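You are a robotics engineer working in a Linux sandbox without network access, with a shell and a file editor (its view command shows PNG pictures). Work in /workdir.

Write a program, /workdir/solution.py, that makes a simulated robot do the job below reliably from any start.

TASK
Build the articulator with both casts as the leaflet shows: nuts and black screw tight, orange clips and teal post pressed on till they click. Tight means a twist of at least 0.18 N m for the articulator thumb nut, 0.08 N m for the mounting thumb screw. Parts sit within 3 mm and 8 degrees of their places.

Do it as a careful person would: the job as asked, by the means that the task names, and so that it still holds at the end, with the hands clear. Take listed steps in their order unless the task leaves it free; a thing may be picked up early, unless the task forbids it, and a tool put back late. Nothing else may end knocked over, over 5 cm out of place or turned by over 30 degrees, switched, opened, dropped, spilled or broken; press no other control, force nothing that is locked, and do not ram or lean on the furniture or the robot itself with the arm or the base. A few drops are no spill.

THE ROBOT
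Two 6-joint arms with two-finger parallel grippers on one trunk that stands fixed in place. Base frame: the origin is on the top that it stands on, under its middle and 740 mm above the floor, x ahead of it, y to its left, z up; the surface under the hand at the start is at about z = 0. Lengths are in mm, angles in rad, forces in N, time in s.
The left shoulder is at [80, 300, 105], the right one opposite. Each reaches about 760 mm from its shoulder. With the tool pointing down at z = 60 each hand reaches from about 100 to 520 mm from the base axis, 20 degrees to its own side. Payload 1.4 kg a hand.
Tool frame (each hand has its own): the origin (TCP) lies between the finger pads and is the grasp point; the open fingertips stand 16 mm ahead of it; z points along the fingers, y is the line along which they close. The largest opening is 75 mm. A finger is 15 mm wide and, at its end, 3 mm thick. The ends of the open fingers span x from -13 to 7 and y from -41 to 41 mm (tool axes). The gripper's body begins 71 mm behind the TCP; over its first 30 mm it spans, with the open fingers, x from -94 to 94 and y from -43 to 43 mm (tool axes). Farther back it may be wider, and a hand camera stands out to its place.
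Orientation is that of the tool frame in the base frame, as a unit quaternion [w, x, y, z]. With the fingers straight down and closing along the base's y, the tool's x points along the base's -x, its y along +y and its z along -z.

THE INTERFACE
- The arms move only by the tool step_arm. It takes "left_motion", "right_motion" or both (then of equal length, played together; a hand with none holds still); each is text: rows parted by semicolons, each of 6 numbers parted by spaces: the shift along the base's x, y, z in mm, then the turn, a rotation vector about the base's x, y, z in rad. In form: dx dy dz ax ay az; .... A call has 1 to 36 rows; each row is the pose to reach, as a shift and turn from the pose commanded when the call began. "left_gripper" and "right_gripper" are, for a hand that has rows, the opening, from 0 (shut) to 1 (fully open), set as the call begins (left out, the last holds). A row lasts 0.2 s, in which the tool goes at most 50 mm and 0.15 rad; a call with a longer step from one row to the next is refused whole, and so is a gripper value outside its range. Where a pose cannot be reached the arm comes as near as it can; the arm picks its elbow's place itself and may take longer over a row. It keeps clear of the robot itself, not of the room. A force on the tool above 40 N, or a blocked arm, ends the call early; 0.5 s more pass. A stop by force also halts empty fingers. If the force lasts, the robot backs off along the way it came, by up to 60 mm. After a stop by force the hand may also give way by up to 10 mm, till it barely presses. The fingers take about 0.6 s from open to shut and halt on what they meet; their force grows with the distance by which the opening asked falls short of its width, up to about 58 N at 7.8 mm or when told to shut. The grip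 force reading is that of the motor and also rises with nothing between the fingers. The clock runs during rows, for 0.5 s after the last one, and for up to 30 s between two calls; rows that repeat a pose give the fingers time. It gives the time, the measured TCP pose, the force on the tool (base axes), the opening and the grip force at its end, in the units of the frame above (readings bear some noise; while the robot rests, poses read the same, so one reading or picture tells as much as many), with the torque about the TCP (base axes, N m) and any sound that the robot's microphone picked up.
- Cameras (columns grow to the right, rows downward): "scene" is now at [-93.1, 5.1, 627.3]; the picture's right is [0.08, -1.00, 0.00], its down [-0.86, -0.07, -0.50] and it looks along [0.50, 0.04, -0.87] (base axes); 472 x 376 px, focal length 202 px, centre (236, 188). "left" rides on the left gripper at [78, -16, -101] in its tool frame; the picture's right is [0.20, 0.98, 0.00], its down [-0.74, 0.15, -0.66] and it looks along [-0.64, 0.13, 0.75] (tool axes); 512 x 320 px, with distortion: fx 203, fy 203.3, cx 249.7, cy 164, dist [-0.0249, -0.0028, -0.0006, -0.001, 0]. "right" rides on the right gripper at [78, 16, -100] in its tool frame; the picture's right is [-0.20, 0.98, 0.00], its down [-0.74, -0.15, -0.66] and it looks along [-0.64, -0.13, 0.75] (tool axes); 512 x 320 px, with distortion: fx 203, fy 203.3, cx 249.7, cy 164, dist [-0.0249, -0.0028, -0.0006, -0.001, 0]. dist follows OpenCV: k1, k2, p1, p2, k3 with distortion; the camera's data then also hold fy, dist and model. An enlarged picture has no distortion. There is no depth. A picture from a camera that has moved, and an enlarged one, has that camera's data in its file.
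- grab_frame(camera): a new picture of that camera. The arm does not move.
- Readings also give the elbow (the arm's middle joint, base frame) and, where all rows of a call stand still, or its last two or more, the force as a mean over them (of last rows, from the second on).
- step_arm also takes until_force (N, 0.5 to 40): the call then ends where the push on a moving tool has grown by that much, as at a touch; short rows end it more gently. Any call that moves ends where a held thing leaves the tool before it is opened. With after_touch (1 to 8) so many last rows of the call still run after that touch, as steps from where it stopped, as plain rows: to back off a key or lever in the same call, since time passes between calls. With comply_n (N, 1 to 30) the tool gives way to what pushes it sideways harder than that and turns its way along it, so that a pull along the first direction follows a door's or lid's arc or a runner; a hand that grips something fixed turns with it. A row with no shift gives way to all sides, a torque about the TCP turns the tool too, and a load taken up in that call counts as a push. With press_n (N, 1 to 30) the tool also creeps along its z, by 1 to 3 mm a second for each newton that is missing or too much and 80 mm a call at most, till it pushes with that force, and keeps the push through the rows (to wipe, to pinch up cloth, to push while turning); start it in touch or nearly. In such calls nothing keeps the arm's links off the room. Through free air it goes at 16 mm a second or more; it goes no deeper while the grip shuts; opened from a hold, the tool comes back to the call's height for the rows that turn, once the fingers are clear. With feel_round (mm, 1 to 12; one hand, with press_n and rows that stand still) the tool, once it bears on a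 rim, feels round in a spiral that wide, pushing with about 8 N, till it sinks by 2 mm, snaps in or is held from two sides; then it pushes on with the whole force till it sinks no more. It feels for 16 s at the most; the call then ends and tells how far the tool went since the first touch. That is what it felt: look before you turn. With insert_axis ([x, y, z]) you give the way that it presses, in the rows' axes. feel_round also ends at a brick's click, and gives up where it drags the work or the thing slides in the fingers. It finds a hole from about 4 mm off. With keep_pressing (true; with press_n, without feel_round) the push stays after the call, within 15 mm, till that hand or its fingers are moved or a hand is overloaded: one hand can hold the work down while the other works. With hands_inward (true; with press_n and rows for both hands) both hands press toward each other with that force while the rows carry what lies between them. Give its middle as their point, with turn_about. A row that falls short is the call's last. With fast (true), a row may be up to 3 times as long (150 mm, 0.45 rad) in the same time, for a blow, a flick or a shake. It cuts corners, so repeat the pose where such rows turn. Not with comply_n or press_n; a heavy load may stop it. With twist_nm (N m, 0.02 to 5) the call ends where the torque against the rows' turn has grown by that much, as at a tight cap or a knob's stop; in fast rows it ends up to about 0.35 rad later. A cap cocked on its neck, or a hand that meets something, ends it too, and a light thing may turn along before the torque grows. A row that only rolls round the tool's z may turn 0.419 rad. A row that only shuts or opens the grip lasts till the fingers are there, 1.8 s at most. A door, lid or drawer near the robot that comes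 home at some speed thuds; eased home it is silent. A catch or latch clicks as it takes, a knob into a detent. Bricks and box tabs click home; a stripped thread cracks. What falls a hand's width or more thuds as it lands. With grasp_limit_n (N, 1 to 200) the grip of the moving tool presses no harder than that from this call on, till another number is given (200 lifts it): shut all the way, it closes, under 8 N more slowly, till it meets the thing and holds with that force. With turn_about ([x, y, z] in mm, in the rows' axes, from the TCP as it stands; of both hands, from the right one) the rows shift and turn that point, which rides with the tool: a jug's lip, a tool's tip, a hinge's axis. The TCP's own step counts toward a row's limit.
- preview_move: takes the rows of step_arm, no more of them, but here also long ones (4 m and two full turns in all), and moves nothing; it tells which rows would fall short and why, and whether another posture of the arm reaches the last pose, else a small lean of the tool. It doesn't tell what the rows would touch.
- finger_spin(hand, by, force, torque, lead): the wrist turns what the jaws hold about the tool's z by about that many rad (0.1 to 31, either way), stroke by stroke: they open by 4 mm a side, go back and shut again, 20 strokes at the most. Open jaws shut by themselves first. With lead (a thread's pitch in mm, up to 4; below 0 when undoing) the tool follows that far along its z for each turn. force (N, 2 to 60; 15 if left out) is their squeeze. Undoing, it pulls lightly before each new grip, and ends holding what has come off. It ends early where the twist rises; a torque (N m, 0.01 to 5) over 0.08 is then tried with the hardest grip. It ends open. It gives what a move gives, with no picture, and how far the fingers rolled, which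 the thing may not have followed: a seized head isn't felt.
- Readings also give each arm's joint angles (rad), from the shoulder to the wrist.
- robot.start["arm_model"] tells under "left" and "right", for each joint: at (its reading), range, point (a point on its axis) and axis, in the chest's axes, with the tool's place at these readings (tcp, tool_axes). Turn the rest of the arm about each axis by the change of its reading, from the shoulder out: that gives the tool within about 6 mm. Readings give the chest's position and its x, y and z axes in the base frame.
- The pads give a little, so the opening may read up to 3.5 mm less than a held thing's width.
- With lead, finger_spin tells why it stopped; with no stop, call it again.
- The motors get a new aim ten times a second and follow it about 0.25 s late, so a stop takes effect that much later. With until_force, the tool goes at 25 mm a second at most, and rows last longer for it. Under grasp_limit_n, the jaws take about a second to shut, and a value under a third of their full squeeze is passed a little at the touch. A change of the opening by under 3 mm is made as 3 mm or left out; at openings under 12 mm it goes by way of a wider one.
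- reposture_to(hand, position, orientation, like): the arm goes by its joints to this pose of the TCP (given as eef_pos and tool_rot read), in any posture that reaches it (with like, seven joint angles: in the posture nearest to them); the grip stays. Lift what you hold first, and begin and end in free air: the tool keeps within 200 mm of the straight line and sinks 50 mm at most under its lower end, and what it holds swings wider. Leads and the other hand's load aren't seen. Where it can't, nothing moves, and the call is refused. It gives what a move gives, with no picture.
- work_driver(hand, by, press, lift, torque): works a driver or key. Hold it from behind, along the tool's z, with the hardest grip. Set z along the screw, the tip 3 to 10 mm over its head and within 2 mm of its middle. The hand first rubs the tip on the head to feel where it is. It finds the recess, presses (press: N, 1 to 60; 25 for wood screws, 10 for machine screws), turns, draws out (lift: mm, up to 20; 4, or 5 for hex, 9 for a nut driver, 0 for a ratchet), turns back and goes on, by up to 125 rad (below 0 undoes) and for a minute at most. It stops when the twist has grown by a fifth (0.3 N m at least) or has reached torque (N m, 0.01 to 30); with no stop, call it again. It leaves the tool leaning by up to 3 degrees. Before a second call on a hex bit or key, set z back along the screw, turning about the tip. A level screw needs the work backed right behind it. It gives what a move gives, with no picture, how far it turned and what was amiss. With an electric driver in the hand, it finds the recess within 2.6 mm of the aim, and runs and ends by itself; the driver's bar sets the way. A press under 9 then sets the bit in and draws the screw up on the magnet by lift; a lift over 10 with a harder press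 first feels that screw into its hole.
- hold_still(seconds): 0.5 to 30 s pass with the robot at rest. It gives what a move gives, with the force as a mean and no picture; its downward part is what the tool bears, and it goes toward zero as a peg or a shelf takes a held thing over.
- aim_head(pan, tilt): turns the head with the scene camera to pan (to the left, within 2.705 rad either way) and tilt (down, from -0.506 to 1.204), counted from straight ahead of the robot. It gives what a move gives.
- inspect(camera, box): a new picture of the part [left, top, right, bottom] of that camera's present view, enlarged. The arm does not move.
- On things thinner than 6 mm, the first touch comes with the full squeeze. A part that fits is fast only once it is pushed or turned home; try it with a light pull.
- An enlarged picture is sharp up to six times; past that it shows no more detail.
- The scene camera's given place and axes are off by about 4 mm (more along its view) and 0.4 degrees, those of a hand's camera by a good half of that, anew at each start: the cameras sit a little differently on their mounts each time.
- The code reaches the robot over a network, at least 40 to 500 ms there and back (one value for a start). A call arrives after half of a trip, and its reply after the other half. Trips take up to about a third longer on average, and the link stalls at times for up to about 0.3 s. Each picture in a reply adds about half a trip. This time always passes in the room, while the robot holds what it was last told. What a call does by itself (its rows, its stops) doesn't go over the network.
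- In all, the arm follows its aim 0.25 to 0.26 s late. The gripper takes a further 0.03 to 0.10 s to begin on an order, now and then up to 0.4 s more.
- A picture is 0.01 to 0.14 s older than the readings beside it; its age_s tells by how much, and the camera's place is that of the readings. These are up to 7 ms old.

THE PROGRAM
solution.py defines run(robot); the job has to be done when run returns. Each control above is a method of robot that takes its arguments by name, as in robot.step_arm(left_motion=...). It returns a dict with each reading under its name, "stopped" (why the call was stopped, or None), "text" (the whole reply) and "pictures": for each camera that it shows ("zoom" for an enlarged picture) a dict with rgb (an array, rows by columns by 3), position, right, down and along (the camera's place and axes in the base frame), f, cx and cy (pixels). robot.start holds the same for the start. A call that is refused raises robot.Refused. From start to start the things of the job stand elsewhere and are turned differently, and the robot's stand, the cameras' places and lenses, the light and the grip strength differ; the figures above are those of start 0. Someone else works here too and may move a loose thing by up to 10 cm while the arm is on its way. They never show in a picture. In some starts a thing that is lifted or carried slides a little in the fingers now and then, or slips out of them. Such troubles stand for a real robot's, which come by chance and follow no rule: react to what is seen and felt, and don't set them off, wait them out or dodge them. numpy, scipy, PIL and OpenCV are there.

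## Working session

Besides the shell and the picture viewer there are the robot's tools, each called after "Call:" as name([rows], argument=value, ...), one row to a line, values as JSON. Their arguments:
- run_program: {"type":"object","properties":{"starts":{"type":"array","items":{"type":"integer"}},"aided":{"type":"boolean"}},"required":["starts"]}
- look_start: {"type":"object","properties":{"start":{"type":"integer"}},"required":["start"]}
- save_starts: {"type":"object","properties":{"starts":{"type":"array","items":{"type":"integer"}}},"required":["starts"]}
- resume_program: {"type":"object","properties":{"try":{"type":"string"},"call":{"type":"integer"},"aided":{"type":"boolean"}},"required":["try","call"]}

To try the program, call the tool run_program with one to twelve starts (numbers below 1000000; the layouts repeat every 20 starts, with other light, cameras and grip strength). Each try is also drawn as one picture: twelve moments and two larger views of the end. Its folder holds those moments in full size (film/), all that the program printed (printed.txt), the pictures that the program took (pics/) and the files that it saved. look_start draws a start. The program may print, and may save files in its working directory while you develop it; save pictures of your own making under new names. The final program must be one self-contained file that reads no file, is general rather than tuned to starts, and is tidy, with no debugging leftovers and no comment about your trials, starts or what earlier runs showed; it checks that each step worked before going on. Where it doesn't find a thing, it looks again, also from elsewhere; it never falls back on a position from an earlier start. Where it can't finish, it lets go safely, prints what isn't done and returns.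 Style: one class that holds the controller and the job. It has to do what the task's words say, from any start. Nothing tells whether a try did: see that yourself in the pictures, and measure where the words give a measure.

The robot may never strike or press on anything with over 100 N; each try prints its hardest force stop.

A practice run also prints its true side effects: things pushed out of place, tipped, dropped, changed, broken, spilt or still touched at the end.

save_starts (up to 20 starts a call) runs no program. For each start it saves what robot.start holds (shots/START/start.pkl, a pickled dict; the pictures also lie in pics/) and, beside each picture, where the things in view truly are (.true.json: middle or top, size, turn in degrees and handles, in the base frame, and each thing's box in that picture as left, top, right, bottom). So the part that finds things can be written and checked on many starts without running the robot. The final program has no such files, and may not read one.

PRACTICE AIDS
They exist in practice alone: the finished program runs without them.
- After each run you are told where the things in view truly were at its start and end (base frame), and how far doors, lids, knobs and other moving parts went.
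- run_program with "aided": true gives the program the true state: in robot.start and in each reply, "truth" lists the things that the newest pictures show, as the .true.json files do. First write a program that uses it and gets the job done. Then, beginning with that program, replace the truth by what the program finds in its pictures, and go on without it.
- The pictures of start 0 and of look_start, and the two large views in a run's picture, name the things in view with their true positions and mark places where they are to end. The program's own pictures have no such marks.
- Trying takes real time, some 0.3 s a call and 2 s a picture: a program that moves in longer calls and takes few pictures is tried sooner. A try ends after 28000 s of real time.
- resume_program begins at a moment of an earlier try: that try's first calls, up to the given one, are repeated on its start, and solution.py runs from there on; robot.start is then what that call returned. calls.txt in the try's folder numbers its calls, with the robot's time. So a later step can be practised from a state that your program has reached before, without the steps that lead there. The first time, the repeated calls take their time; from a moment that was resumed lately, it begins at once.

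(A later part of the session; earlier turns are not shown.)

```bash
cd /workdir && sed -n 300,570p src/see.py
```

```text
        return {line.frame.name: line.valid & (np.abs(line.misses) < 2.2 * line.noise) for line in lines}

    def take_in(self, view):
        """Corrects the state with a picture, unless it makes no sense. A part that doesn't fit is searched for
        close by; failing that it is left out, and is unknown if the bare mat shows in its place."""
        origin, prior, things = self.state.copy(), self.spread.copy(), self.shown()
        held = next((t for t in things if t.parent in self.hands), None)
        rates = self.relative(self.mat, view.camera)[1]
        unsure, shifted = np.trace(rates[3:] @ prior @ rates[3:].T) > (0.8 * DEG) ** 2, []
        while True:
            self.state, self.spread = origin.copy(), prior.copy()
            still = [t for t in things if t is not held]
            if unsure:
                self.snap(view, still, rates, 6000)
            for part in (t for t in shifted if t in things):
                if part is held:
                    self.loosen(held, (4, 0.5, 4), (2, 8, 2), inverse(held.anchor) @ up(8))
                else:
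                    self.loosen(part, (1.2, 1.2, 0.2), (0, 0, 1.2))
                self.snap(view, [part], self.relative(part, view.camera)[1], 1500 if part is held else 300)
            view.hits.update(self.fit(view, things, origin))
            shares = [support(view.hits, [t]) for t in still if support(view.hits, [t], None) is not None]
            if unsure and (len(shares) < 3 or np.median(shares) < 0.65):
                self.state, self.spread, view.hits = origin, prior, {}
                return False
            poor = [t for t in things[1:] if support(view.hits, [t], 1) < (0.6 if t in shifted else 0.5)]
            if held in things and held not in poor + shifted:
                change = (self.state - origin)[held.slot]
                poor += [held] * bool(change @ np.linalg.pinv(prior[held.slot, held.slot]) @ change > 16)
            if not poor:
                return True
            for thing in poor:
                if (thing.parent is not None or thing is self.base) and thing not in shifted:
                    shifted.append(thing)
                else:
                    thing.known = thing.parent is not None or not self.bare(view, thing)
                    things.remove(thing)

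    def refit(self, view, thing, shift, degrees):
        """Searches for a thing round where it was thought to be. Tells whether it was found there."""
        state, spread, family = self.state.copy(), self.spread.copy(), self.family(thing)
        self.loosen(thing, shift, degrees, up(thing.kind.shape.high[2] / 2))
        self.snap(view, family, self.relative(thing, view.camera)[1], 4000)
        view.hits.update(self.fit(view, family, state))
        if support(view.hits, family) > 0.72:
            return True
        self.state, self.spread = state, spread
        return False

    # ------------------------------------------------------------------ finding things

    def mat_colour(self, view):
        """The mat's colour as this camera sees it."""
        spots = self.random.uniform(-1, 1, (4000, 3)) * [110, 470, 0]
        spots = apply(self.relative(self.mat, view.camera)[0], spots)
        pixels = project(view, spots)
        free = in_view(view, spots, pixels) & ~hidden(spots, self.bodies(view))
        if free.sum() > 100:
            colours = sample(view.rgb, pixels[free])
            ranked = colours[np.argsort(blueness(colours))]
            self.mat_colours[view.camera.name] = np.median(ranked[len(ranked) // 2:-len(ranked) // 5], 0)
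        return self.mat_colours.get(view.camera.name, self.mat_colours.get("scene"))

    def coloured(self, view, colour):
        middle, spread = colour
        colours = tints(cv2.GaussianBlur(view.rgb, (0, 0), 0.8), self.mat_colour(view))
        return np.float32((np.abs(colours - middle) < spread).all(-1))

    def bare(self, view, thing):
        """Whether most of the thing's place is in sight and shows the mat."""
        solid = thing.kind.shape.solids[0]
        points = apply(self.relative(thing, view.camera)[0], 0.8 * solid.points + 0.2 * solid.points.mean(0))
        pixels = project(view, points)
        seen = in_view(view, points, pixels) & ~hidden(points, self.bodies(view, self.family(thing)))
        return seen.mean() > 0.5 and sample(self.coloured(view, MAT.colour), pixels[seen]).mean() > 0.6

    def covered(self, view, without=()):
        """The pixels that show the robot or a known thing."""
        result = np.zeros(view.rgb.shape[:2], np.uint8)
        for body, frame in self.bodies(view, without):
            for solid in body.solids:
                points = apply(frame, solid.points)
                points = points[(points[:, 2] > 10) & (norm(points[:, :2]) < 1.75 * points[:, 2])]
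                if len(points) > 2:
                    cv2.fillConvexPoly(result, cv2.convexHull(np.int32(np.round(project(view, points)))), 1)
        result[[0, -1]] = result[:, [0, -1]] = 1
        return result > 0

    def colour_map(self, view, thing):
        """1 where the picture has the thing's colour, 0 where not, and in between where that can't be told."""
        stands_in = [self.holder] if thing.kind in (PIN, SCREW) else []
        return np.where(self.covered(view, stands_in), 0.5, self.coloured(view, thing.kind.colour))

    def candidates(self, view, thing):
        """Poses on the mat in which the thing would cover pixels of its own colour, the best first."""
        its_kind, colours = thing.kind, self.colour_map(view, thing)
        solid, centre = its_kind.shape.solids[0], its_kind.shape.middle
        inner = self.random.permutation(solid.points - centre)[:60]
        inner *= np.resize([0.88, 0.88, 0.6], len(inner))[:, None]
        radius = norm(solid.vertices[:, :2] - centre[:2]).max()
        step = np.clip(radius / 8, 1.5, 4)
        to_camera = self.relative(self.mat, view.camera)[0]
        xs, ys = np.meshgrid(np.arange(-170, 170, step), np.arange(-530, 530, step))
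        spots = np.c_[xs.ravel(), ys.ravel(), np.full(xs.size, its_kind.rest + centre[2])]
        seen = apply(to_camera, spots)
        pixels = project(view, seen)
        nearby = cv2.blur(np.float32(colours == 1), (1 + int(view.focal[0] / 40),) * 2)
        spots = spots[in_view(view, seen, pixels) & (sample(nearby, pixels) > 0.15)]
        period = 2 * np.pi / max(its_kind.symmetry, 1)
        found = [np.zeros((0, 5))]
        for yaw in np.arange(0, period, step / radius) if its_kind.symmetry else [0.0]:
            offsets = apply(flat(0, 0, 0, yaw), inner)
            scores = sample(colours, project(view, apply(to_camera, spots[:, None] + offsets))).mean(1)
            found.append(np.c_[spots, np.full(len(spots), yaw), scores][scores > 0.68 - 0.02 * len(self.family(thing)[1:])])
        found, chosen = np.vstack(found), []
        while len(found) and len(chosen) < 16:
            best = found[found[:, 4].argmax()]
            chosen.append(self.where(self.mat) @ flat(*best[:4]) @ pose(-centre))
            turned = np.abs((found[:, 3] - best[3] + period / 2) % period - period / 2)
            found = found[(norm(found[:, :2] - best[:2]) > 0.5 * radius) | (turned > 20 * DEG)]
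        return [where for where in chosen if all(
            gap(its_kind.shape, where, t.kind.shape, self.where(t)) > -3 for t in self.shown()
            if t not in (self.mat, self.holder))]

    def seek(self, view, thing):
        """Looks for an unknown thing anywhere on the mat in this view."""
        state, spread, former = self.state.copy(), self.spread.copy(), thing.anchor
        turning, family, rated = (1 if thing.kind.symmetry else 0), self.family(thing), []
        for where in self.candidates(view, thing):
            for shift, degrees in ((3, 12), (1.5, 3)):
                self.assume(thing, where, (shift, shift, 0), (0, 0, degrees * turning))
                rates = adjoint(inverse(self.where(view.camera))) @ self.locate(thing)[1]
                score = self.snap(view, family, rates, 300)
                where = self.where(thing)
            rated.append((score, where))
        for _, where in sorted(rated, key=lambda pair: -pair[0])[:2]:
            self.state, self.spread = state.copy(), spread.copy()
            self.assume(thing, where, (2, 2, 0.05), (0.05, 0.05, 3 * turning))
            points = apply(self.relative(thing, view.camera)[0], thing.kind.shape.solids[0].points)
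            in_sight = in_view(view, points, project(view, points)) & ~hidden(points, self.bodies(view, family))
            if in_sight.mean() > 0.7 and support(self.fit(view, family, self.state.copy()), family) > 0.66:
                return True
        self.state, self.spread, thing.anchor, thing.known = state, spread, former, False
        return False

    def seek_all(self, view):
        """Looks for every unknown thing, the large ones first so that they can't be taken for small ones."""
        unknown = [t for t in self.things[1:] if not t.known and t.parent is None]
        for thing in sorted(unknown, key=lambda t: -norm((t.kind.shape.high - t.kind.shape.low)[:2])):
            if thing.kind is not SCREW or self.holder.known:
                self.seek(view, thing)

    def find_mat(self, picture):
        """Finds the blue mat in a picture of the head's camera."""
        self.head.anchor = camera_pose(picture)
        view = make_view(picture, self.head)
        grid = np.dstack(np.meshgrid(np.arange(-320, 321, 4.0), np.arange(-720, 721, 4.0), [0.0]))
        best, level = 0.0, None
        for degrees in sorted(range(-30, 31, 2), key=abs):
            frame = flat(300, 0, MAT_TOP, degrees * DEG)
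            blue = blueness(sample(view.rgb, project(view, apply(inverse(self.head.anchor) @ frame, grid))))
            level = np.percentile(blue, 91) if level is None else level
            cover = cv2.blur(np.float32(np.abs(blue - level) < 0.07), (60, 240), borderType=cv2.BORDER_CONSTANT)
            if cover.max() > best:
                best, where = cover.max(), frame @ pose(grid[cover > cover.max() - 0.002].mean(0))
        if best < 0.3:
            return False
        self.assume(self.mat, where, (4, 12, 0), (0, 0, 1))
        self.snap(view, [self.mat], self.relative(self.mat, self.head)[1], 1500)
        self.mat.known = support(self.fit(view, [self.mat], self.state.copy()), [self.mat]) > 0.55
        if self.mat.known:
            self.mat_colour(view)
        return self.mat.known

    # ------------------------------------------------------------------ finding a part that may lie anyhow

    def remember(self, view, part):
        """Keeps with a view what is needed to look for a part in it after the camera has moved on."""
        middle, spread = part.kind.colour
        unlike = [t for t in self.things if (np.abs(np.subtract(t.kind.colour[0], middle))
                                             > 0.7 * np.add(t.kind.colour[1], spread)).any()]
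        own = self.coloured(view, part.kind.colour) * (1 - self.coloured(view, WOOD))
        view.colours = np.where(self.covered(view, unlike), 0.45, np.maximum(own, 0.4 * self.covered(view)))
        view.colours = np.float32(view.colours)
        view.back, view.bodies = inverse(self.where(view.camera)), self.bodies(view)
        return view

    @staticmethod
    def hull(views, low, high, step):
        """A grid of points between two corners, and how much the views speak for each having the wanted colour."""
        grid = np.stack(np.meshgrid(*(np.arange(a, b, step) for a, b in zip(low, high)), indexing="ij"), -1)
        votes = np.zeros(grid.shape[:3], np.float32)
        for view in views:
            points = apply(view.back, grid)
            pixels = project(view, points)
            vote = (sample(view.colours, pixels) - 0.45) * in_view(view, points, pixels)
            votes += np.minimum(vote, 2 * vote)
        return grid, np.where(grid[..., 2] > -step, votes, -1)

    def guesses(self, views, part, point):
        """Poses near a point in which a part would have its own colour in all views, the best first."""
        body, is_round = part.kind.shape, part.kind.grips[0][0] is None
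        step, reach = np.clip(norm(body.size) / 18, 2, 3.5), norm(body.size) / 2 + 5
        low, high = np.r_[point[:2] - 55, 0], np.r_[point[:2] + 55, 140]
        grid, votes = self.hull(views, low - reach, high + reach, step)
        centres = np.flatnonzero(((grid > low) & (grid < high)).all(-1))
        rating = uniform_filter(votes, int(body.size.min() / step))
        centres = centres[np.argsort(-rating.ravel()[centres])[:int(150 + 12 * reach)]]
        inner = self.random.permutation(body.solids[0].points - body.middle)[:60]
        inner *= np.resize([0.85, 0.85, 0.55], len(inner))[:, None]
        strides, found = np.array(votes.strides) // votes.itemsize, []
        for rotation in all_round(300, [0] if is_round else np.arange(0, 360 / part.kind.symmetry, 15) * DEG):
            shares = votes.ravel()[centres[:, None] + np.int64(np.round(inner @ rotation.T / step)) @ strides].mean(1)
            where = pose(grid.reshape(-1, 3)[centres[shares.argmax()]], rotation) @ pose(-body.middle)
            found.append((shares.max(), where))
        return [where for _, where in sorted(found, key=lambda guess: -guess[0])]

    def sharpen(self, views, part, where, shift, tries):
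        """Fits a part's outline to some views, from a pose that is off by about shift.
        Returns the new pose, its score on edges and the number of outline points in sight."""
        body, sights = part.kind.shape, []
        deviations = np.repeat([shift, min(4 * DEG, 2.5 / body.radius) * shift], 3)
        for view in views:
            frame = view.back @ where
            points, normals = outline(view, body, frame, view.focal[0] * body.radius / 2400)
            keep = ~hidden(points, view.bodies + [(body, frame)])
            if keep.any():
                sights.append(Record(view=view, points=points[keep], normals=normals[keep],
                                     twists=adjoint(frame @ pose(body.middle)) * deviations))
        if not sights:
            return Record(where=where, score=0.0, count=1)
        draw, score = self.climb(sights, tries, shift)
        return Record(where=where @ pose(body.middle) @ twist(draw * deviations) @ pose(-body.middle), score=score,
                      count=sum(len(sight.points) for sight in sights))

    def over_floor(self, points):
        """How high the lowest of some points is over the mat, or over the table beside it."""
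        points = apply(inverse(self.where(self.mat)), points)
        return (points[:, 2] + MAT_TOP * (np.abs(points[:, :2]) > MAT.shape.high[:2] + 1).any(1)).min()

    @staticmethod
    def look_alikes(its_kind):
        """The turns about a part's middle that leave its main solid where it was, or nearly."""
        body, main = its_kind.shape, its_kind.shape.solids[0]
        spins = np.arange(0, 360 / its_kind.symmetry, 15) if its_kind.symmetry else [0]
        turns = [pose(body.middle, turn([roll * DEG, 0, 0]) @ turn([0, 0, spin * DEG])) @ pose(-body.middle)
                 for roll in (0, 90, 180, 270) for spin in spins]
        return [turned for turned in turns if (apply(turned, main.vertices) @ main.normals.T - main.offsets).max() < 2]

    def recognise(self, views, part, point):
        """Looks for a part near a point in views from several sides. Tells whether it was found."""
        poses = self.guesses(views, part, point)[:300]
        for shift, tries, kept in ((2, 60, 50), (1.5, 150, 10), (0.7, 150, 1)):
            fits = [self.sharpen(views, part, where, shift, tries) for where in poses]
            poses = [fit.where for fit in sorted(fits, key=lambda fit: (0.4 - fit.score) * fit.count)[:kept]]
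        rated = []
        for turned in self.look_alikes(part.kind):
            where = poses[0] @ turned
            for shift in (1.2, 0.5):
                where = self.sharpen(views, part, where, shift, 300).where
            fits = [self.sharpen([view], part, where, 0.3, 150) for view in views]
            count = sum(fit.count for fit in fits)
            sunk = max(-self.over_floor(apply(where, part.kind.shape.points)) - 2, 0)
            rated.append(Record(where=where, count=count, score=sum(fit.score * fit.count for fit in fits) / count,
                                prior=2 * (lean(where) < 60 * DEG) - 3 * sunk))
        usual = 0.8 * max(fit.score for fit in rated)
        best = max(rated, key=lambda fit: (fit.score - usual) * fit.count + fit.prior)
        self.rated = sorted([((fit.score - usual) * fit.count + fit.prior, fit) for fit in rated], key=lambda r: -r[0])
        return best
```

```bash
cd /workdir && sed -n 1,370p src/act.py
```

```text
    # ------------------------------------------------------------------ looking

    def picture(self, camera):
        picture = self.call("grab_frame", camera=camera.name)["pictures"][camera.name]
        view = make_view(picture, camera)
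        view.good = self.take_in(view)
        assembly = self.family(self.base)
        if self.base.known and support(view.hits, assembly, 1) < 0.55:
            seen = sum(len(view.hits.get(t.name, [])) for t in assembly)
            self.base.known = seen < 120 or self.refit(view, self.base, (6, 6, 0), (0, 0, 3))
        return view

    def enlarge(self, wide, points):
        """Takes in an enlarged picture of the part of a wide one that shows these points."""
        pixels = project(wide, apply(inverse(self.where(wide.camera)), points))
        pixels = np.clip(pixels, 0, wide.size)
        size = wide.size * np.clip(((np.ptp(pixels, axis=0) + 12) / wide.size).max(), 1 / 6, 0.7)
        corner = np.clip((pixels.min(0) + pixels.max(0) - size) / 2, 0, wide.size - size)
        reply = self.call("inspect", camera=wide.camera.name, box=[int(v) for v in np.r_[corner, corner + size]])
        view = make_view(reply["pictures"]["zoom"], wide.camera)
        view.good = self.take_in(view)
        return view

    def look_at(self, hand, part, also=()):
        """A wide and a close look at a part, and at more points. Tells whether it is where it was thought."""
        view = self.picture(hand.camera)
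        if part.known:
            view = self.enlarge(view, np.vstack([apply(self.where(part), part.kind.shape.points), *also]))
        return part.known and support(view.hits, [part]) > 0.55

    def scan_from_head(self):
        wide = self.picture(self.head)
        for y in (120, -120, -360, 360):
            corners = np.c_[box(270, 320, (0, y)), np.full(4, 20)]
            self.seek_all(self.enlarge(wide, apply(self.where(self.mat), corners)))

    def lookout(self, hand, bearing, facing, radius=215):
        """A tool pose over the hand's side of the table. Both angles are degrees toward the other side."""
        bearing, facing = np.array([bearing, facing]) * (-DEG if hand.name == "left" else DEG)
        place = hand.foot.anchor[:2, 3] + radius * np.array([np.cos(bearing), np.sin(bearing)])
        return pose((*place, 170), pointing_down(facing, 0))

    def scan_from_hand(self, hand, bearing, facing):
        self.travel(hand, self.lookout(hand, bearing, facing), None if hand.held else WIDEST)
        wide = self.picture(hand.camera)
        if wide.good:
            self.seek_all(wide)
        if wide.good and not all(t.known for t in self.things):
            below = box(210, 150, (0, self.relative(hand, self.mat)[0][1, 3]))
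            self.seek_all(self.enlarge(wide, apply(self.where(self.mat), np.c_[below, np.full(4, 15)])))

    def survey(self):
        """Finds everything, and learns each arm's errors from a few postures."""
        for tilt in (1.05, 1.2, 0.85):
            self.call("aim_head", pan=0.0, tilt=tilt)
            if self.find_mat(self.call("grab_frame", camera="scene")["pictures"]["scene"]):
                break
        else:
            raise RuntimeError("the mat isn't in sight")
        self.scan_from_head()
        for hand in self.hands:
            for angles in ((5, 5), (45, 70), (0, 90), (-25, -90)):
                self.scan_from_hand(hand, *angles)
            self.park(hand)

    def viewpoint(self, hand, point, side, part):
        """The cost and the tool's pose of the best look at a point from the arm's side (0), or from its left or
        right (1, -1), with the fingers out of the line of sight."""
        best = np.inf, None
        for distance, tilt, degrees in product((85, 125, 170), (15, 0, 30), (100, 75, 50)):
            rotation = pointing_down(self.bearing(hand, pose(point)) + side * degrees * DEG, tilt * DEG)
            where = pose(point - rotation @ [13, 0, distance], rotation)
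            cost = (distance - 85 + abs(tilt - 15) + 100 - degrees) / 5
            if cost < best[0]:
                cost += self.awkwardness(hand, where, WIDEST, 0, part)
                best = min(best, (cost, where), key=lambda option: option[0])
        return best

    def search(self, thing):
        """Looks for a thing from everywhere until it is found, first from the side where it last was."""
        if thing.known:
            return
        hands = self.hands[::-1 if thing.anchor is not None and thing.anchor[1, 3] < 0 else 1]
        for lookouts in (((-25, -90), (0, 90), (40, 90)), ((20, -70), (0, 0), (55, 55), (-45, -45), (-30, 60))):
            for hand in hands:
                self.park(self.other(hand))
                for angles in lookouts:
                    self.scan_from_hand(hand, *angles)
                    if thing.known:
                        return
            self.park(hands[1])
            self.scan_from_head()
            if thing.known:
                return
        raise RuntimeError(f"the {thing.name} isn't to be found")

    # ------------------------------------------------------------------ moving an arm

    def other(self, hand):
        return self.hands[hand is self.hands[0]]

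    @staticmethod
    def bearing(hand, where):
        away = where[:2, 3] - hand.foot.anchor[:2, 3]
        return np.arctan2(away[1], away[0])

    def solve(self, hand, goal, joints=None):
        """Readings at which the true tool comes nearest to a pose, and its miss in mm plus degrees."""
        if joints is None:
            bearing = self.bearing(hand, goal)
            roll = (heading(goal) - bearing) % (2 * np.pi) - np.pi
            joints = [bearing * hand.axes[0, 2], 0.4, 1.4, 1.0, 1.57, roll * hand.axes[5, 2]]
            joints = np.clip(joints, hand.low, hand.high)
        last = np.inf
        for _ in range(40):
            where, _, screws, _ = self.posture(hand, joints)
            miss = np.r_[goal[:3, 3] - where[:3, 3], 20 * rotvec(goal @ inverse(where))]
            if norm(miss) < 0.01 or abs(last - norm(miss)) < 0.005 * norm(miss):
                break
            slopes = np.vstack([screws[:3] + cross(screws[3:].T, where[:3, 3]).T, 20 * screws[3:]])
            wish = slopes.T @ miss
            slopes *= ~((joints <= hand.low) & (wish < 0) | (joints >= hand.high) & (wish > 0))
            step = np.linalg.solve(slopes.T @ slopes + np.eye(6), slopes.T @ miss)
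            joints = np.clip(joints + step / max(1, np.abs(step).max() / 0.4), hand.low, hand.high)
            last = norm(miss)
        return joints, norm(miss[:3]) + norm(miss[3:]) / 20 / DEG

    def drive(self, hand, postures, opening=None, rest=2, **options):
        """Takes the arm through postures, one a row or more if need be. Tells whether nothing stopped it."""
        aims, limits = [hand.aim], np.array([48, 0.145]) * (3 if options.get("fast") else 1)
        for joints in postures + postures[-1:] * rest:
            step = inverse(self.kinematics(hand, aims[-1])[0]) @ self.kinematics(hand, joints + hand.lag)[0]
            share = (np.array([norm(step[:3, 3]), norm(rotvec(step))]) / limits).max()
            aims += list(np.linspace(aims[-1], joints + hand.lag, 2 + int(share) + int(share / 1.5))[1:])
        if opening is not None:
            options[hand.name + "_gripper"] = float(np.clip(opening / WIDEST, 0, 1))
        for first in range(1, len(aims), 36):
            origin, rows = self.kinematics(hand, hand.aim)[0], [np.zeros(6)]
            for aim in aims[first:first + 36]:
                where = self.kinematics(hand, aim)[0]
                rotation = rotvec(where @ inverse(origin))
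                rotation = min(rotation, rotation - 2 * np.pi * unit(rotation), key=lambda r: norm(r - rows[-1][3:]))
                rows.append(np.r_[where[:3, 3] - origin[:3, 3], rotation])
            text = "; ".join(" ".join(f"{value:.5f}" for value in row) for row in rows[1:])
            reply = self.call("step_arm", **{hand.name + "_motion": text}, **options)
            self.forget(hand.play, PLAY)
            if reply["stopped"] or any("out of reach" in key for key in reply):
                hand.aim = hand.joints + hand.lag
                return False
            hand.aim = aim
        return True

    def aimed(self, hand):
        """The posture that the arm is told to have, whatever holds it back."""
        return hand.aim - hand.lag

    def rest_free(self, hand, share=1.0):
        """Notes how far the arm trails its command while it touches nothing."""
        hand.lag = hand.lag + share * (hand.aim - self.joints(hand) - hand.lag)

    def relax(self, hand):
        self.drive(hand, [self.joints(hand)])

    def line(self, hand, joints, goal, step):
        """Postures that take the tool straight from where these joints have it to a pose."""
        start = self.posture(hand, joints)[0]
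        shift, rotation = goal[:3, 3] - start[:3, 3], rotvec(goal @ inverse(start))
        count, postures = 1 + int(max(norm(shift) / step, norm(rotation) / 0.1)), []
        for share in np.arange(1, count + 1) / count:
            where = pose(start[:3, 3] + share * shift, turn(share * rotation) @ start[:3, :3])
            joints = self.solve(hand, where, joints)[0]
            postures.append(joints)
        return postures

    def glide(self, hand, goal, step=8, **options):
        return self.drive(hand, self.line(hand, self.aimed(hand), goal, step), **options)

    def run_up(self, hand, joints):
        """Postures that reach one with every joint turning as it will when the tool goes on down, so that
        friction leaves the same offset each time."""
        lower = self.solve(hand, up(-20) @ self.posture(hand, joints)[0], joints)[0]
        back = np.where(lower > joints - 3e-4, STICKING, -STICKING)
        return [np.clip(joints - share * back, hand.low, hand.high) for share in (1, 1, 1, 0.6, 0.3, 0.1, 0)]

    def gaps(self, hand, where, body, ignore=()):
        """Distances from the gripper with its tool at a pose, and from what it holds, to each thing."""
        moving = [(body, where)]
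        if hand.held:
            moving.append((hand.held.kind.shape, where @ self.relative(hand.held, hand)[0]))
        return np.array([min(gap(*mover, t.kind.shape, self.where(t)) for mover in moving)
                         for t in self.things if t.anchor is not None and t is not hand.held and t not in ignore])

    def self_gap(self, hand, joints, body):
        """By how much the gripper keeps farther from its own arm than the robot demands."""
        as_read, points, _ = self.kinematics(hand, joints)
        return min(gap(body, as_read, *link) - kept for link, kept in zip(arm_links(points), (15, 2)))

    def route(self, hand, goal, body, margin):
        """Tool poses on a way that goes up, round the arm itself, over everything else and ends over a pose."""
        first, last = self.aimed(hand), self.solve(hand, goal)[0]
        start, axis = self.posture(hand, first)[0], hand.foot.anchor[:2, 3]
        count = 2 + int(max(norm(goal[:3, 3] - start[:3, 3]) / 25, np.abs(last - first).max() / 0.1))
        floor = MAT_TOP + 16 + (40 + hand.held.kind.tips if hand.held else 70)
        floor *= norm(goal[:2, 3] - start[:2, 3]) > 40
        stations, joints, height = [], first, 0.0
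        for share in np.linspace(0, 1, count):
            where = self.posture(hand, first + share * (last - first))[0]
            where[:3, 3] = start[:3, 3] + share * (goal[:3, 3] - start[:3, 3])
            where[2, 3] = max(where[2, 3], height - 24, floor)
            for _ in range(60):
                joints = self.solve(hand, where, joints)[0]
                if 0 < share < 1 and self.self_gap(hand, joints, body) < margin:
                    where[:2, 3] += 8 * unit(where[:2, 3] - axis)
                elif where[2, 3] < 300 and self.gaps(hand, self.posture(hand, joints)[0], body).min() < 16:
                    where[2, 3] += 6
                else:
                    break
            stations.append(where)
            height = where[2, 3]
        heights = np.array([where[2, 3] for where in stations])
        heights = np.minimum(np.maximum.accumulate(heights), np.maximum.accumulate(heights[::-1])[::-1])
        padded = np.pad(heights, 1, "edge")
        for where, height in zip(stations, np.maximum.reduce([padded[:-2], heights, padded[2:]])):
            where[2, 3] = height
        return stations

    def travel(self, hand, goal, opening=None):
        """Goes up, over everything in the way and down to a pose."""
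        for margin in (12, 30, 45):
            stations = self.route(hand, goal, self.gripper(hand, max(hand.width, opening or 0)), margin)
            if (stations[0] - self.where(hand))[2, 3] > 4:
                self.glide(hand, stations[0], 12, rest=1)
            postures = [self.aimed(hand)]
            for where in stations[1:]:
                postures += self.line(hand, postures[-1], where, 35)
            postures += postures[-1:] * 2 + self.line(hand, postures[-1], goal, 10)
            if self.drive(hand, postures[:-1] + self.run_up(hand, postures[-1]), opening):
                self.rest_free(hand)
                return
        raise RuntimeError(f"the {hand.name} arm was stopped on its way")

    def park(self, hand):
        goal = self.lookout(hand, -40, -40, 250)
        if norm((self.where(hand) - goal)[:3, 3]) > 30:
            self.travel(hand, goal)

    # ------------------------------------------------------------------ choosing a grip

    def awkwardness(self, hand, where, opening, rise, part):
        """The cost of working with the tool at a pose, and up to rise above it; infinite if that can't be."""
        stretch = norm(where[:2, 3] - hand.foot.anchor[:2, 3])
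        if norm(where[:2, 3] - self.other(hand).foot.anchor[:2, 3]) < 220:
            return np.inf
        joints, miss = self.solve(hand, where)
        if miss > 0.3:
            return np.inf
        higher, miss = self.solve(hand, up(rise) @ where, joints)
        if miss > 0.3:
            return np.inf
        body = self.gripper(hand, opening)
        over_mat = apply(inverse(self.where(self.mat)) @ where, body.points)
        to_leaflets = (125 + over_mat[:, 2] / 3 - over_mat[:, 0]).min()
        to_itself = min(self.self_gap(hand, joints, body), self.self_gap(hand, higher, body))
        held, hand.held = hand.held, None
        gaps = np.r_[self.gaps(hand, where, body, (part, self.mat)), to_leaflets, to_itself + 5]
        hand.held = held
        if gaps.min() < 0.5 or to_itself < 0:
            return np.inf
        slack = np.minimum(np.minimum(joints, higher) - hand.low, hand.high - np.maximum(joints, higher))
        return ((np.maximum(12 - gaps, 0) ** 2).sum() / 20 + 150 * (np.maximum(0.25 - slack, 0) ** 2).sum()
                + 0.3 * joints[5] ** 2 + (stretch / 350) ** 2)

    def to_take(self, grip, part, where):
        return self.awkwardness(grip.hand, where @ grip.tool, grip.width + 18, 40, part)

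    def to_seat(self, grip, part, seat):
        return self.awkwardness(grip.hand, seat @ grip.tool, grip.width + 10, part.kind.entry + 8, part)

    @staticmethod
    def likenesses(its_kind):
        count = its_kind.symmetry or 24
        return [flat(0, 0, 0, 2 * np.pi * k / count) for k in range(count)]

    def grips(self, its_kind):
        """Each way to hold a part, the best tilts first. Those alike but for the part's symmetry share a key."""
        for tilt in sorted((0, 5, 10, 15, 20, 25, 30, 35, 42), key=lambda t: abs(t - its_kind.tilt)):
            for direction, x, y, width in its_kind.grips:
                for degrees in range(0, 360, 15) if direction is None else [direction]:
                    rotation = pointing_down(degrees * DEG, tilt * DEG)
                    tip = np.array([x, y, its_kind.tips + 6 * np.sin(tilt * DEG)])
                    for hand in self.hands:
                        yield Record(hand=hand, tool=pose(tip - rotation @ [-1, 0, 16], rotation), width=width,
                                     cost=((tilt - its_kind.tilt) / 10) ** 2,
                                     key=(hand.name, tilt, x, degrees if its_kind.symmetry else 0))

    def choose_grip(self, part, lies, seat):
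        """The best grip to take a part where it lies and put it on a seat; either pose may be None."""
        best, at_seat = Record(cost=np.inf), {}
        for grip in self.grips(part.kind):
            if grip.cost + at_seat.get(grip.key, 0) >= best.cost:
                continue
            if lies is not None:
                grip.cost += self.to_take(grip, part, lies)
            if seat is not None and grip.cost < best.cost:
                if grip.key not in at_seat:
                    at_seat[grip.key] = min(self.to_seat(grip, part, seat @ turned)
                                            for turned in self.likenesses(part.kind))
                grip.cost += at_seat[grip.key]
            if grip.cost < best.cost:
                best = grip
        return best

    def free_spots(self, part, hands):
        """Places on the mat with room for a part, those that the hands reach best first."""
        taken = [(t.kind.shape, self.where(t)) for t in self.things[1:] if t.anchor is not None and t is not part]
        spots = [self.where(self.mat) @ flat(x, y, 0) for x in range(-70, 71, 35) for y in range(-400, 401, 40)]
        spots = [spot for spot in spots if all(gap(part.kind.shape, spot, *it) > 24 for it in taken + self.stands)]
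        return sorted(spots, key=lambda spot: sum((norm((spot - h.foot.anchor)[:2, 3]) - 280) ** 2 for h in hands))

    def changeover(self, part, seat):
        """A grip and a free pose on the mat to bring a part to, from where it is easily taken to its seat."""
        first, second = self.choose_grip(part, self.where(part), None), self.choose_grip(part, None, seat)
        best = np.inf, first, None
        if first.cost + second.cost == np.inf:
            return best
        for spot in self.free_spots(part, (first.hand, second.hand))[:6]:
            poses = [spot @ flat(0, 0, 0, degrees * DEG) for degrees in range(0, 360, 30)]
            down, again = (np.array([self.to_take(grip, part, where) for where in poses]) for grip in (first, second))
            alike = part.kind.symmetry or len(poses)
            costs = first.cost + second.cost + down + np.tile(again.reshape(alike, -1).min(0), alike)
            if costs.min() < best[0]:
                best = costs.min(), first, poses[costs.argmin()]
        return best

    # ------------------------------------------------------------------ taking a part

    def fetch(self, part):
        """Takes a part, if need be by way of a free spot, so that it can be brought to its place."""
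        changeovers = 0 if part.kind in (PIN, SCREW) else 3
        for _ in range(10):
            self.search(self.base)
            self.search(part)
            seat = self.seat(part)
            grip, spot = self.choose_grip(part, self.where(part), seat), None
            if grip.cost > 25 and changeovers:
                cost, first, free_spot = self.changeover(part, seat)
                if cost + 10 < grip.cost:
                    grip, spot = first, free_spot
            if grip.cost == np.inf:
                raise RuntimeError(f"no hand can bring the {part.name} to its place")
            if self.pick(part, grip):
                if spot is None:
                    return grip
                changeovers -= 1
                self.set_down(part, grip, spot)
        raise RuntimeError(f"the {part.name} couldn't be taken")

    def pick(self, part, grip):
        hand = grip.hand
        self.park(self.other(hand))
        above = part.kind.shape.high[2] - part.kind.tips + 18
        self.travel(hand, up(above) @ self.where(part) @ grip.tool, grip.width + 18)
        self.loosen(part, (1.5, 1.5, 0), (0, 0, 2))
        if all(self.near(part, grip, height) for height in (2, 0)) and self.grasp(part, grip):
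            if part.kind in (SLEEVE, ARM):
                self.stands.append((part.kind.shape, self.where(part)))
            return True
        self.look_again(hand, part)
        return False
```

```bash
cd /workdir && sed -n 370,720p src/act.py; cat src/dbg.py
```

```text
        return False

    def look_again(self, hand, part):
        """Backs off from a part that isn't where it was thought to be, and looks for it round there."""
        self.travel(hand, up(50) @ self.where(hand), WIDEST)
        part.parent, part.anchor, part.known = None, self.where(part), False
        self.seek(self.picture(hand.camera), part)

    def near(self, part, grip, height):
        """Looks at a part again, and if it is still there brings the open fingers to height over the grip."""
        self.loosen(part, (0.4, 0.4, 0), (0, 0, 0.5))
        if not self.look_at(grip.hand, part):
            return False
        self.rest_free(grip.hand)
        return self.glide(grip.hand, up(height) @ self.where(part) @ grip.tool, 6)

    def holds(self, grip):
        return abs(grip.hand.width - grip.width + 1) < 4.5

    def grasp(self, part, grip):
        hand = grip.hand
        self.drive(hand, [self.aimed(hand)], 0, rest=8, grasp_limit_n=part.kind.squeeze)
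        if self.holds(grip):
            hand.held, hand.grip = part, grip
            self.loosen(part, (1, 1, 0.25), (0.7, 0.7, 2))
            if self.look_at(hand, part):
                self.attach(part, hand)
                return True
        self.let_go(grip)
        return False

    def let_go(self, grip):
        hand = grip.hand
        if hand.held and hand.held.parent is hand:
            self.attach(hand.held, None)
        hand.held = None
        self.drive(hand, [self.aimed(hand)], grip.width + 10, rest=4)

    def carrying(self, part, where):
        """The tool's pose that puts a held part at a pose."""
        return where @ inverse(self.relative(part, part.parent)[0])

    def still_held(self, part, grip, also=()):
        """Looks at the part in the fingers, in which it may have moved a little."""
        self.loosen(part, (0.3, 0.1, 0.3), (0.2, 0.6, 0.2), inverse(part.anchor) @ up(8))
        return self.holds(grip) and self.look_at(grip.hand, part, also)

    def set_down(self, part, grip, spot):
        hand = grip.hand
        self.travel(hand, self.carrying(part, up(12) @ spot))
        self.still_held(part, grip)
        self.glide(hand, self.carrying(part, up(-4) @ spot), 3)
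        self.let_go(grip)
        self.assume(part, spot, (2, 2, 0.05), (0.05, 0.05, 2))
        self.look_at(hand, part)

    def put_aside(self, part, grip):
        """Lays down a part that can't be made out in the fingers, if it is there at all, and looks for it."""
        hand = grip.hand
        if hand.width > 4:
            spots = [spot @ flat(0, 0, 0, heading(self.where(part))) for spot in self.free_spots(part, [hand])[:12]]
            self.set_down(part, grip, min(spots, key=lambda spot: self.to_take(grip, part, spot)))
        else:
            self.let_go(grip)
        self.look_again(hand, part)

    # ------------------------------------------------------------------ placing a part

    def seat(self, part, height=0.0):
        """The pose in which a part comes to rest on the articulator, or one so high over it. What goes onto
        the upper arm follows the arm's play, unless it is so far through that it leads the arm."""
        place = part.place @ up(part.proud + height)
        if part.kind.on_arm and height > part.kind.entry - 20:
            arm = self.relative(self.upper_arm, self.base)[0]
            place = flat(*arm[:2, 3], 0, heading(arm)) @ place
        return self.where(self.base) @ place

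    def misfit(self, part, height=0.0):
        """How far a part's mating features lie beside and above where they would be so high over its seat."""
        miss = inverse(self.seat(part, height)) @ self.where(part)
        turned = abs(heading(miss)) * (part.kind.symmetry > 0)
        return norm(miss[:2, 3]) + part.kind.span * turned + 10 * lean(miss), miss[2, 3]

    def nudge(self):
        """Allows for what the hand's work may do to the articulator and the loose parts on it."""
        self.loosen(self.base, (0.15, 0.15, 0), (0, 0, 0.1))
        for part in self.family(self.base)[1:]:
            part.anchor = part.anchor @ twist(self.state[part.slot])
            self.forget(part.slot, [0.4, 0.4, 0.1, 0.1 * DEG, 0.1 * DEG, 0.5 * DEG])

    def line_up(self, part, grip, hover):
        """Brings the held part to hover so high over its seat, looking and correcting in turn."""
        hand = grip.hand
        for attempt in range(6):
            self.nudge()
            guide = apply(self.seat(part, hover - 16), np.c_[box(30, 30), np.zeros(4)])
            if not self.still_held(part, grip, [guide]):
                return False
            if not self.base.known:
                self.search(self.base)
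                self.travel(hand, self.carrying(part, self.seat(part, hover)))
                continue
            self.rest_free(hand, 1 / (attempt + 1))
            beside, above = self.misfit(part, hover)
            if beside < 0.7 + 0.2 * attempt and abs(above) < 3:
                break
            goal = self.carrying(part, self.seat(part, hover))
            self.drive(hand, self.run_up(hand, self.solve(hand, goal, self.joints(hand))[0]))
        return True

    def wiggle(self, part, hand, where, radius):
        postures = [self.aimed(hand)]
        for x, y in np.vstack([circle(radius, corners=10), circle(radius / 2, corners=6), (0, 0)]):
            turned = x * y / radius / max(part.kind.span, 15)
            postures.append(self.solve(hand, self.carrying(part, where @ flat(x, y, 0, turned)), postures[-1])[0])
        self.drive(hand, postures)

    def sink(self, part, grip, height, enough):
        """Lowers the held part to a height over its seat, wiggling it where it catches. Tells whether it got
        low enough."""
        hand = grip.hand
        self.glide(hand, self.carrying(part, self.seat(part, height)), 2 if height > part.kind.entry - 22 else 5)
        for radius in (1.5, 2.5, None):
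            self.nudge()
            if not self.still_held(part, grip):
                return False
            if self.misfit(part, enough)[1] < 0:
                return True
            if radius:
                self.wiggle(part, hand, self.seat(part, height - 2), radius)
        return False

    def lower(self, part, grip):
        """Lowers the lined-up part onto its seat. Tells whether it got there."""
        entry = part.kind.entry
        if entry > 16 and not self.sink(part, grip, entry - 9, entry - 4):
            return False
        if part.kind is PIN and not (self.sink(part, grip, 8, 16) and self.line_up(part, grip, 5)):
            return False
        return self.sink(part, grip, -5, 2)

    def put(self, part, grip):
        """Brings a held part to its seat and leaves it there. Tells whether it then sits as it should."""
        hand, hover = grip.hand, part.kind.entry + 4
        part.place = part.place @ min(self.likenesses(part.kind),
                                      key=lambda turned: self.to_seat(grip, part, self.seat(part) @ turned))
        self.travel(hand, self.carrying(part, self.seat(part, hover)))
        self.clicked, seated = False, False
        for _ in range(4):
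            if not self.line_up(part, grip, hover):
                break
            seated = self.lower(part, grip) and (not part.kind.clicks or self.press(part, hand))
            if seated:
                break
            self.glide(hand, self.carrying(part, self.seat(part, hover)))
        if not seated:
            self.put_aside(part, grip)
            return False
        self.relax(hand)
        self.let_go(grip)
        return self.sits(part, hand)

    def sits(self, part, hand):
        """Looks at a part that was let go. If it is on its seat, it counts as built in from now on."""
        self.nudge()
        self.attach(part, self.base)
        self.loosen(part, (0.5, 0.5, 1), (1, 1, 1))
        if not (self.look_at(hand, part) or self.refit(self.picture(hand.camera), part, (6, 6, 3), (10, 10, 10))):
            self.look_again(hand, part)
            return False
        beside, above = self.misfit(part)
        if beside > 3 + part.kind.span / 40 + (part.kind is PIN) or above > 2.4:
            self.attach(part, None)
            return False
        self.settle(part)
        return True

    def settle(self, part):
        seat = inverse(self.where(self.base)) @ self.seat(part)
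        self.expect(part, seat, (0.6, 0.6, 0.5), (0.3, 0.3, 2 if part.kind.symmetry else 100))

    # ------------------------------------------------------------------ making a part fast

    def press(self, part, hand):
        """Pushes the held part straight down, harder and harder, until it clicks. Tells whether it did."""
        start = self.joints(hand)
        screws = self.posture(hand, start)[2]
        levers = (screws[:3] + cross(screws[3:].T, self.where(part)[:3, 3]).T)[2] / 1000
        for force in range(10, 43, 4):
            if self.clicked or not self.drive(hand, [start - force * levers / STIFFNESS], rest=1):
                break
        self.drive(hand, [start])
        if self.clicked:
            part.proud = 0.0
        return self.clicked

    def longest_stroke(self, part, centre, opening):
        """The hand and the tool's headings, 5 degrees apart, of the longest clockwise roll about a point."""
        best = None, []
        for leaning in (3, 9):
            for hand in self.hands:
                run = []
                for yaw in self.bearing(hand, pose(centre)) + DEG * np.arange(120, -121, -5):
                    joints, miss = self.solve(hand, pose(centre, pointing_down(yaw, 0)))
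                    where = self.posture(hand, joints)[0]
                    free = (miss < leaning and self.awkwardness(hand, where, opening, 0, part) < 25
                            and self.gaps(hand, where, self.gripper(hand, opening), [part]).min() > 2.5)
                    run = run + [yaw] if free else []
                    best = max(best, (hand, run), key=lambda stroke: len(stroke[1]))
            if len(best[1]) > 18:
                break
        if len(best[1]) < 8:
            raise RuntimeError(f"no hand can turn the {part.name}")
        return best

    def astride(self, part, yaw):
        """The tool's pose with the fingers beside the head of a nut or screw."""
        return pose(apply(self.where(self.base) @ part.place, [0, 0, part.kind.tips + 17]), pointing_down(yaw, 0))

    def reach_round(self, part, opening):
        """Brings open fingers beside a nut or screw. Returns the hand and the headings of its stroke."""
        for _ in range(4):
            self.search(self.base)
            hand, yaws = self.longest_stroke(part, self.astride(part, 0)[:3, 3], opening)
            self.park(self.other(hand))
            self.travel(hand, up(28) @ self.astride(part, yaws[0]), opening)
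            self.look_at(hand, part)
            if self.base.known and self.glide(hand, self.astride(part, yaws[0]), 5):
                self.look_at(hand, part)
                return hand, yaws
        raise RuntimeError(f"the fingers don't get round the {part.name}")

    def rolling(self, part, hand, yaws, depth):
        """Postures that roll the tool about a nut or screw, bearing down on it so that the base keeps its hold."""
        postures = [None]
        for yaw in yaws:
            postures.append(self.solve(hand, up(-depth) @ self.astride(part, yaw), postures[-1])[0])
        return postures[1:]

    def clamp(self, part, hand, yaw):
        """Shuts the fingers hard on a nut or screw. Tells whether they hold it."""
        self.drive(hand, self.rolling(part, hand, [yaw], 0), 0, rest=6, grasp_limit_n=200)
        return abs(hand.width - part.kind.grips[0][3] + 1) < 3.5

    def spin(self, part, hand, yaws):
        """Turns a clamped nut or screw by one stroke. Tells whether it resisted."""
        return not self.drive(hand, self.rolling(part, hand, yaws[:1] * 2 + yaws, 7), rest=1, twist_nm=0.12)

    def tighten(self, part, hand, yaw):
        """Turns a clamped nut or screw in small steps while the base stays put. Tells whether the wanted twist
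        was felt."""
        facing, twists = heading(self.where(self.base)), [0.0]
        for joints in self.rolling(part, hand, yaw - DEG * np.arange(0, 36, 1.2), 7):
            if not self.drive(hand, [joints], rest=0):
                break
            twists.append(hand.torque[2])
            if min(twists[-2:]) > part.kind.torque:
                return True
            if len(twists) % 3 == 0:
                self.loosen(self.base, (0.7, 0.7, 0), (0, 0, 1))
                self.picture(hand.camera)
                if not self.base.known or np.cos(heading(self.where(self.base)) - facing) < np.cos(1.5 * DEG):
                    break
        return False

    def turn_back(self, part, hand, yaws, opening):
        """Lets go of a nut or screw, rolls back to where a stroke begins and looks how far down it is."""
        self.relax(hand)
        postures = self.rolling(part, hand, yaws, 0)
        reached = np.argmin([abs(joints[5] - hand.joints[5]) for joints in postures])
        postures = [self.joints(hand)] * 2 + postures[reached::-4] + postures[:1]
        if self.drive(hand, postures, opening, rest=4, fast=True):
            self.rest_free(hand, 0.4 if reached > len(yaws) - 3 else 1)
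        self.nudge()
        self.loosen(part, (0, 0, 0.7), (0, 0, 0))
        self.look_at(hand, part)

    def screw_down(self, part):
        """Turns a nut or screw until it is snug on its seat, and then tight. Tells whether it got so."""
        opening = part.kind.grips[0][3] + 14
        for _ in range(3):
            (hand, yaws), snug = self.reach_round(part, opening), False
            for _ in range(6 + 700 // len(yaws)):
                if not (self.base.known and self.clamp(part, hand, yaws[0])):
                    break
                resisted = self.tighten(part, hand, yaws[0]) if snug else self.spin(part, hand, yaws)
                self.turn_back(part, hand, yaws, opening)
                down = resisted and self.misfit(part)[1] + part.proud < 2
                if down and snug:
                    part.proud = 0.0
                    if part.kind.on_arm:
                        self.straighten(part, hand, opening)
                    return self.sits(part, hand)
                snug = down
            self.glide(hand, up(28) @ self.where(hand), opening=opening)
        return False

    def straighten(self, screw, hand, opening):
        """With the fingers round the screw, shifts it sideways until the upper arm lies along the base."""
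        tool = self.where(hand)
        for attempt in range(6):
            self.nudge()
            self.look_at(hand, self.upper_arm)
            aside = apply(self.relative(self.upper_arm, self.base)[0], [-62, 0, 0])[1]
            if abs(aside) < 1.2 + 0.1 * attempt:
                break
            tool[:2, 3] = self.where(screw)[:2, 3]
            self.glide(hand, tool, opening=0, rest=5, grasp_limit_n=18)
            shift = -(aside / 2 + np.sign(aside) * (2 + attempt / 2)) * self.where(self.base)[:3, 1]
            self.glide(hand, pose(shift) @ tool, 1)
            self.drive(hand, [self.joints(hand)], opening, rest=3)

    # ------------------------------------------------------------------ the job

    def step(self, part):
        for _ in range(5):
            if self.put(part, self.fetch(part)):
                break
        else:
            raise RuntimeError(f"the {part.name} doesn't go into its place")
        if part.kind.torque and not self.screw_down(part):
            raise RuntimeError(f"the {part.name} doesn't get tight")

    def withdraw(self):
        """Lays down whatever the hands still hold and takes them clear of the work."""
        for hand in sorted(self.hands, key=lambda hand: abs(self.where(hand)[1, 3])):
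            try:
                if hand.held:
                    self.put_aside(hand.held, hand.grip)
                self.park(hand)
            except (RuntimeError, self.robot.Refused) as trouble:
                print(f"The {hand.name} hand isn't clear: {trouble}.")

    def work(self):
        if not self.mat.known:
            self.survey()
        for part in self.parts[self.done:]:
            self.step(part)
            self.done += 1

    def build(self):
        try:
            self.work()
        except (RuntimeError, self.robot.Refused) as trouble:
            print(f"Giving up: {trouble}.")
        self.withdraw()
        missing = [part.name for part in self.parts[self.done:]]
        print("Not done: " + ", ".join(missing) + "." if missing else "The articulator is built.")


np.set_printoptions(precision=2, suppress=True, linewidth=220)
def overlay(b, view, sc=2):
    im = cv2.resize(view.rgb.astype(np.uint8), None, fx=sc, fy=sc, interpolation=cv2.INTER_CUBIC)
    for l in b.outlines(view, b.shown(), 5, True):
        for u in (project(view, l.points) + .5) * sc - .5:
            cv2.circle(im, (int(round(u[0] * 8)), int(round(u[1] * 8))), 7, (255, 0, 0), -1, cv2.LINE_AA, 3)
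    return im
def tile(ims, cols, out):
    w = max(i.shape[1] for i in ims); h = max(i.shape[0] for i in ims)
    W = np.zeros((h * ((len(ims) + cols - 1) // cols), w * cols, 3), np.uint8)
    for k, i in enumerate(ims): W[k // cols * h:k // cols * h + i.shape[0], k % cols * w:k % cols * w + i.shape[1]] = i
    cv2.imwrite(out, W[..., ::-1])
def fmt(T): return np.r_[T[:3, 3], rotvec(T) / DEG]
def short(n): return n.split()[0][:3] + (n[n.index('(') + 1:-1] if '(' in n else '')
def sup(view): return ' '.join(f'{short(k)}:{int(100*v)}' for k, v in ((k, v.mean()) for k, v in view.hits.items() if len(v) >= 14))
```

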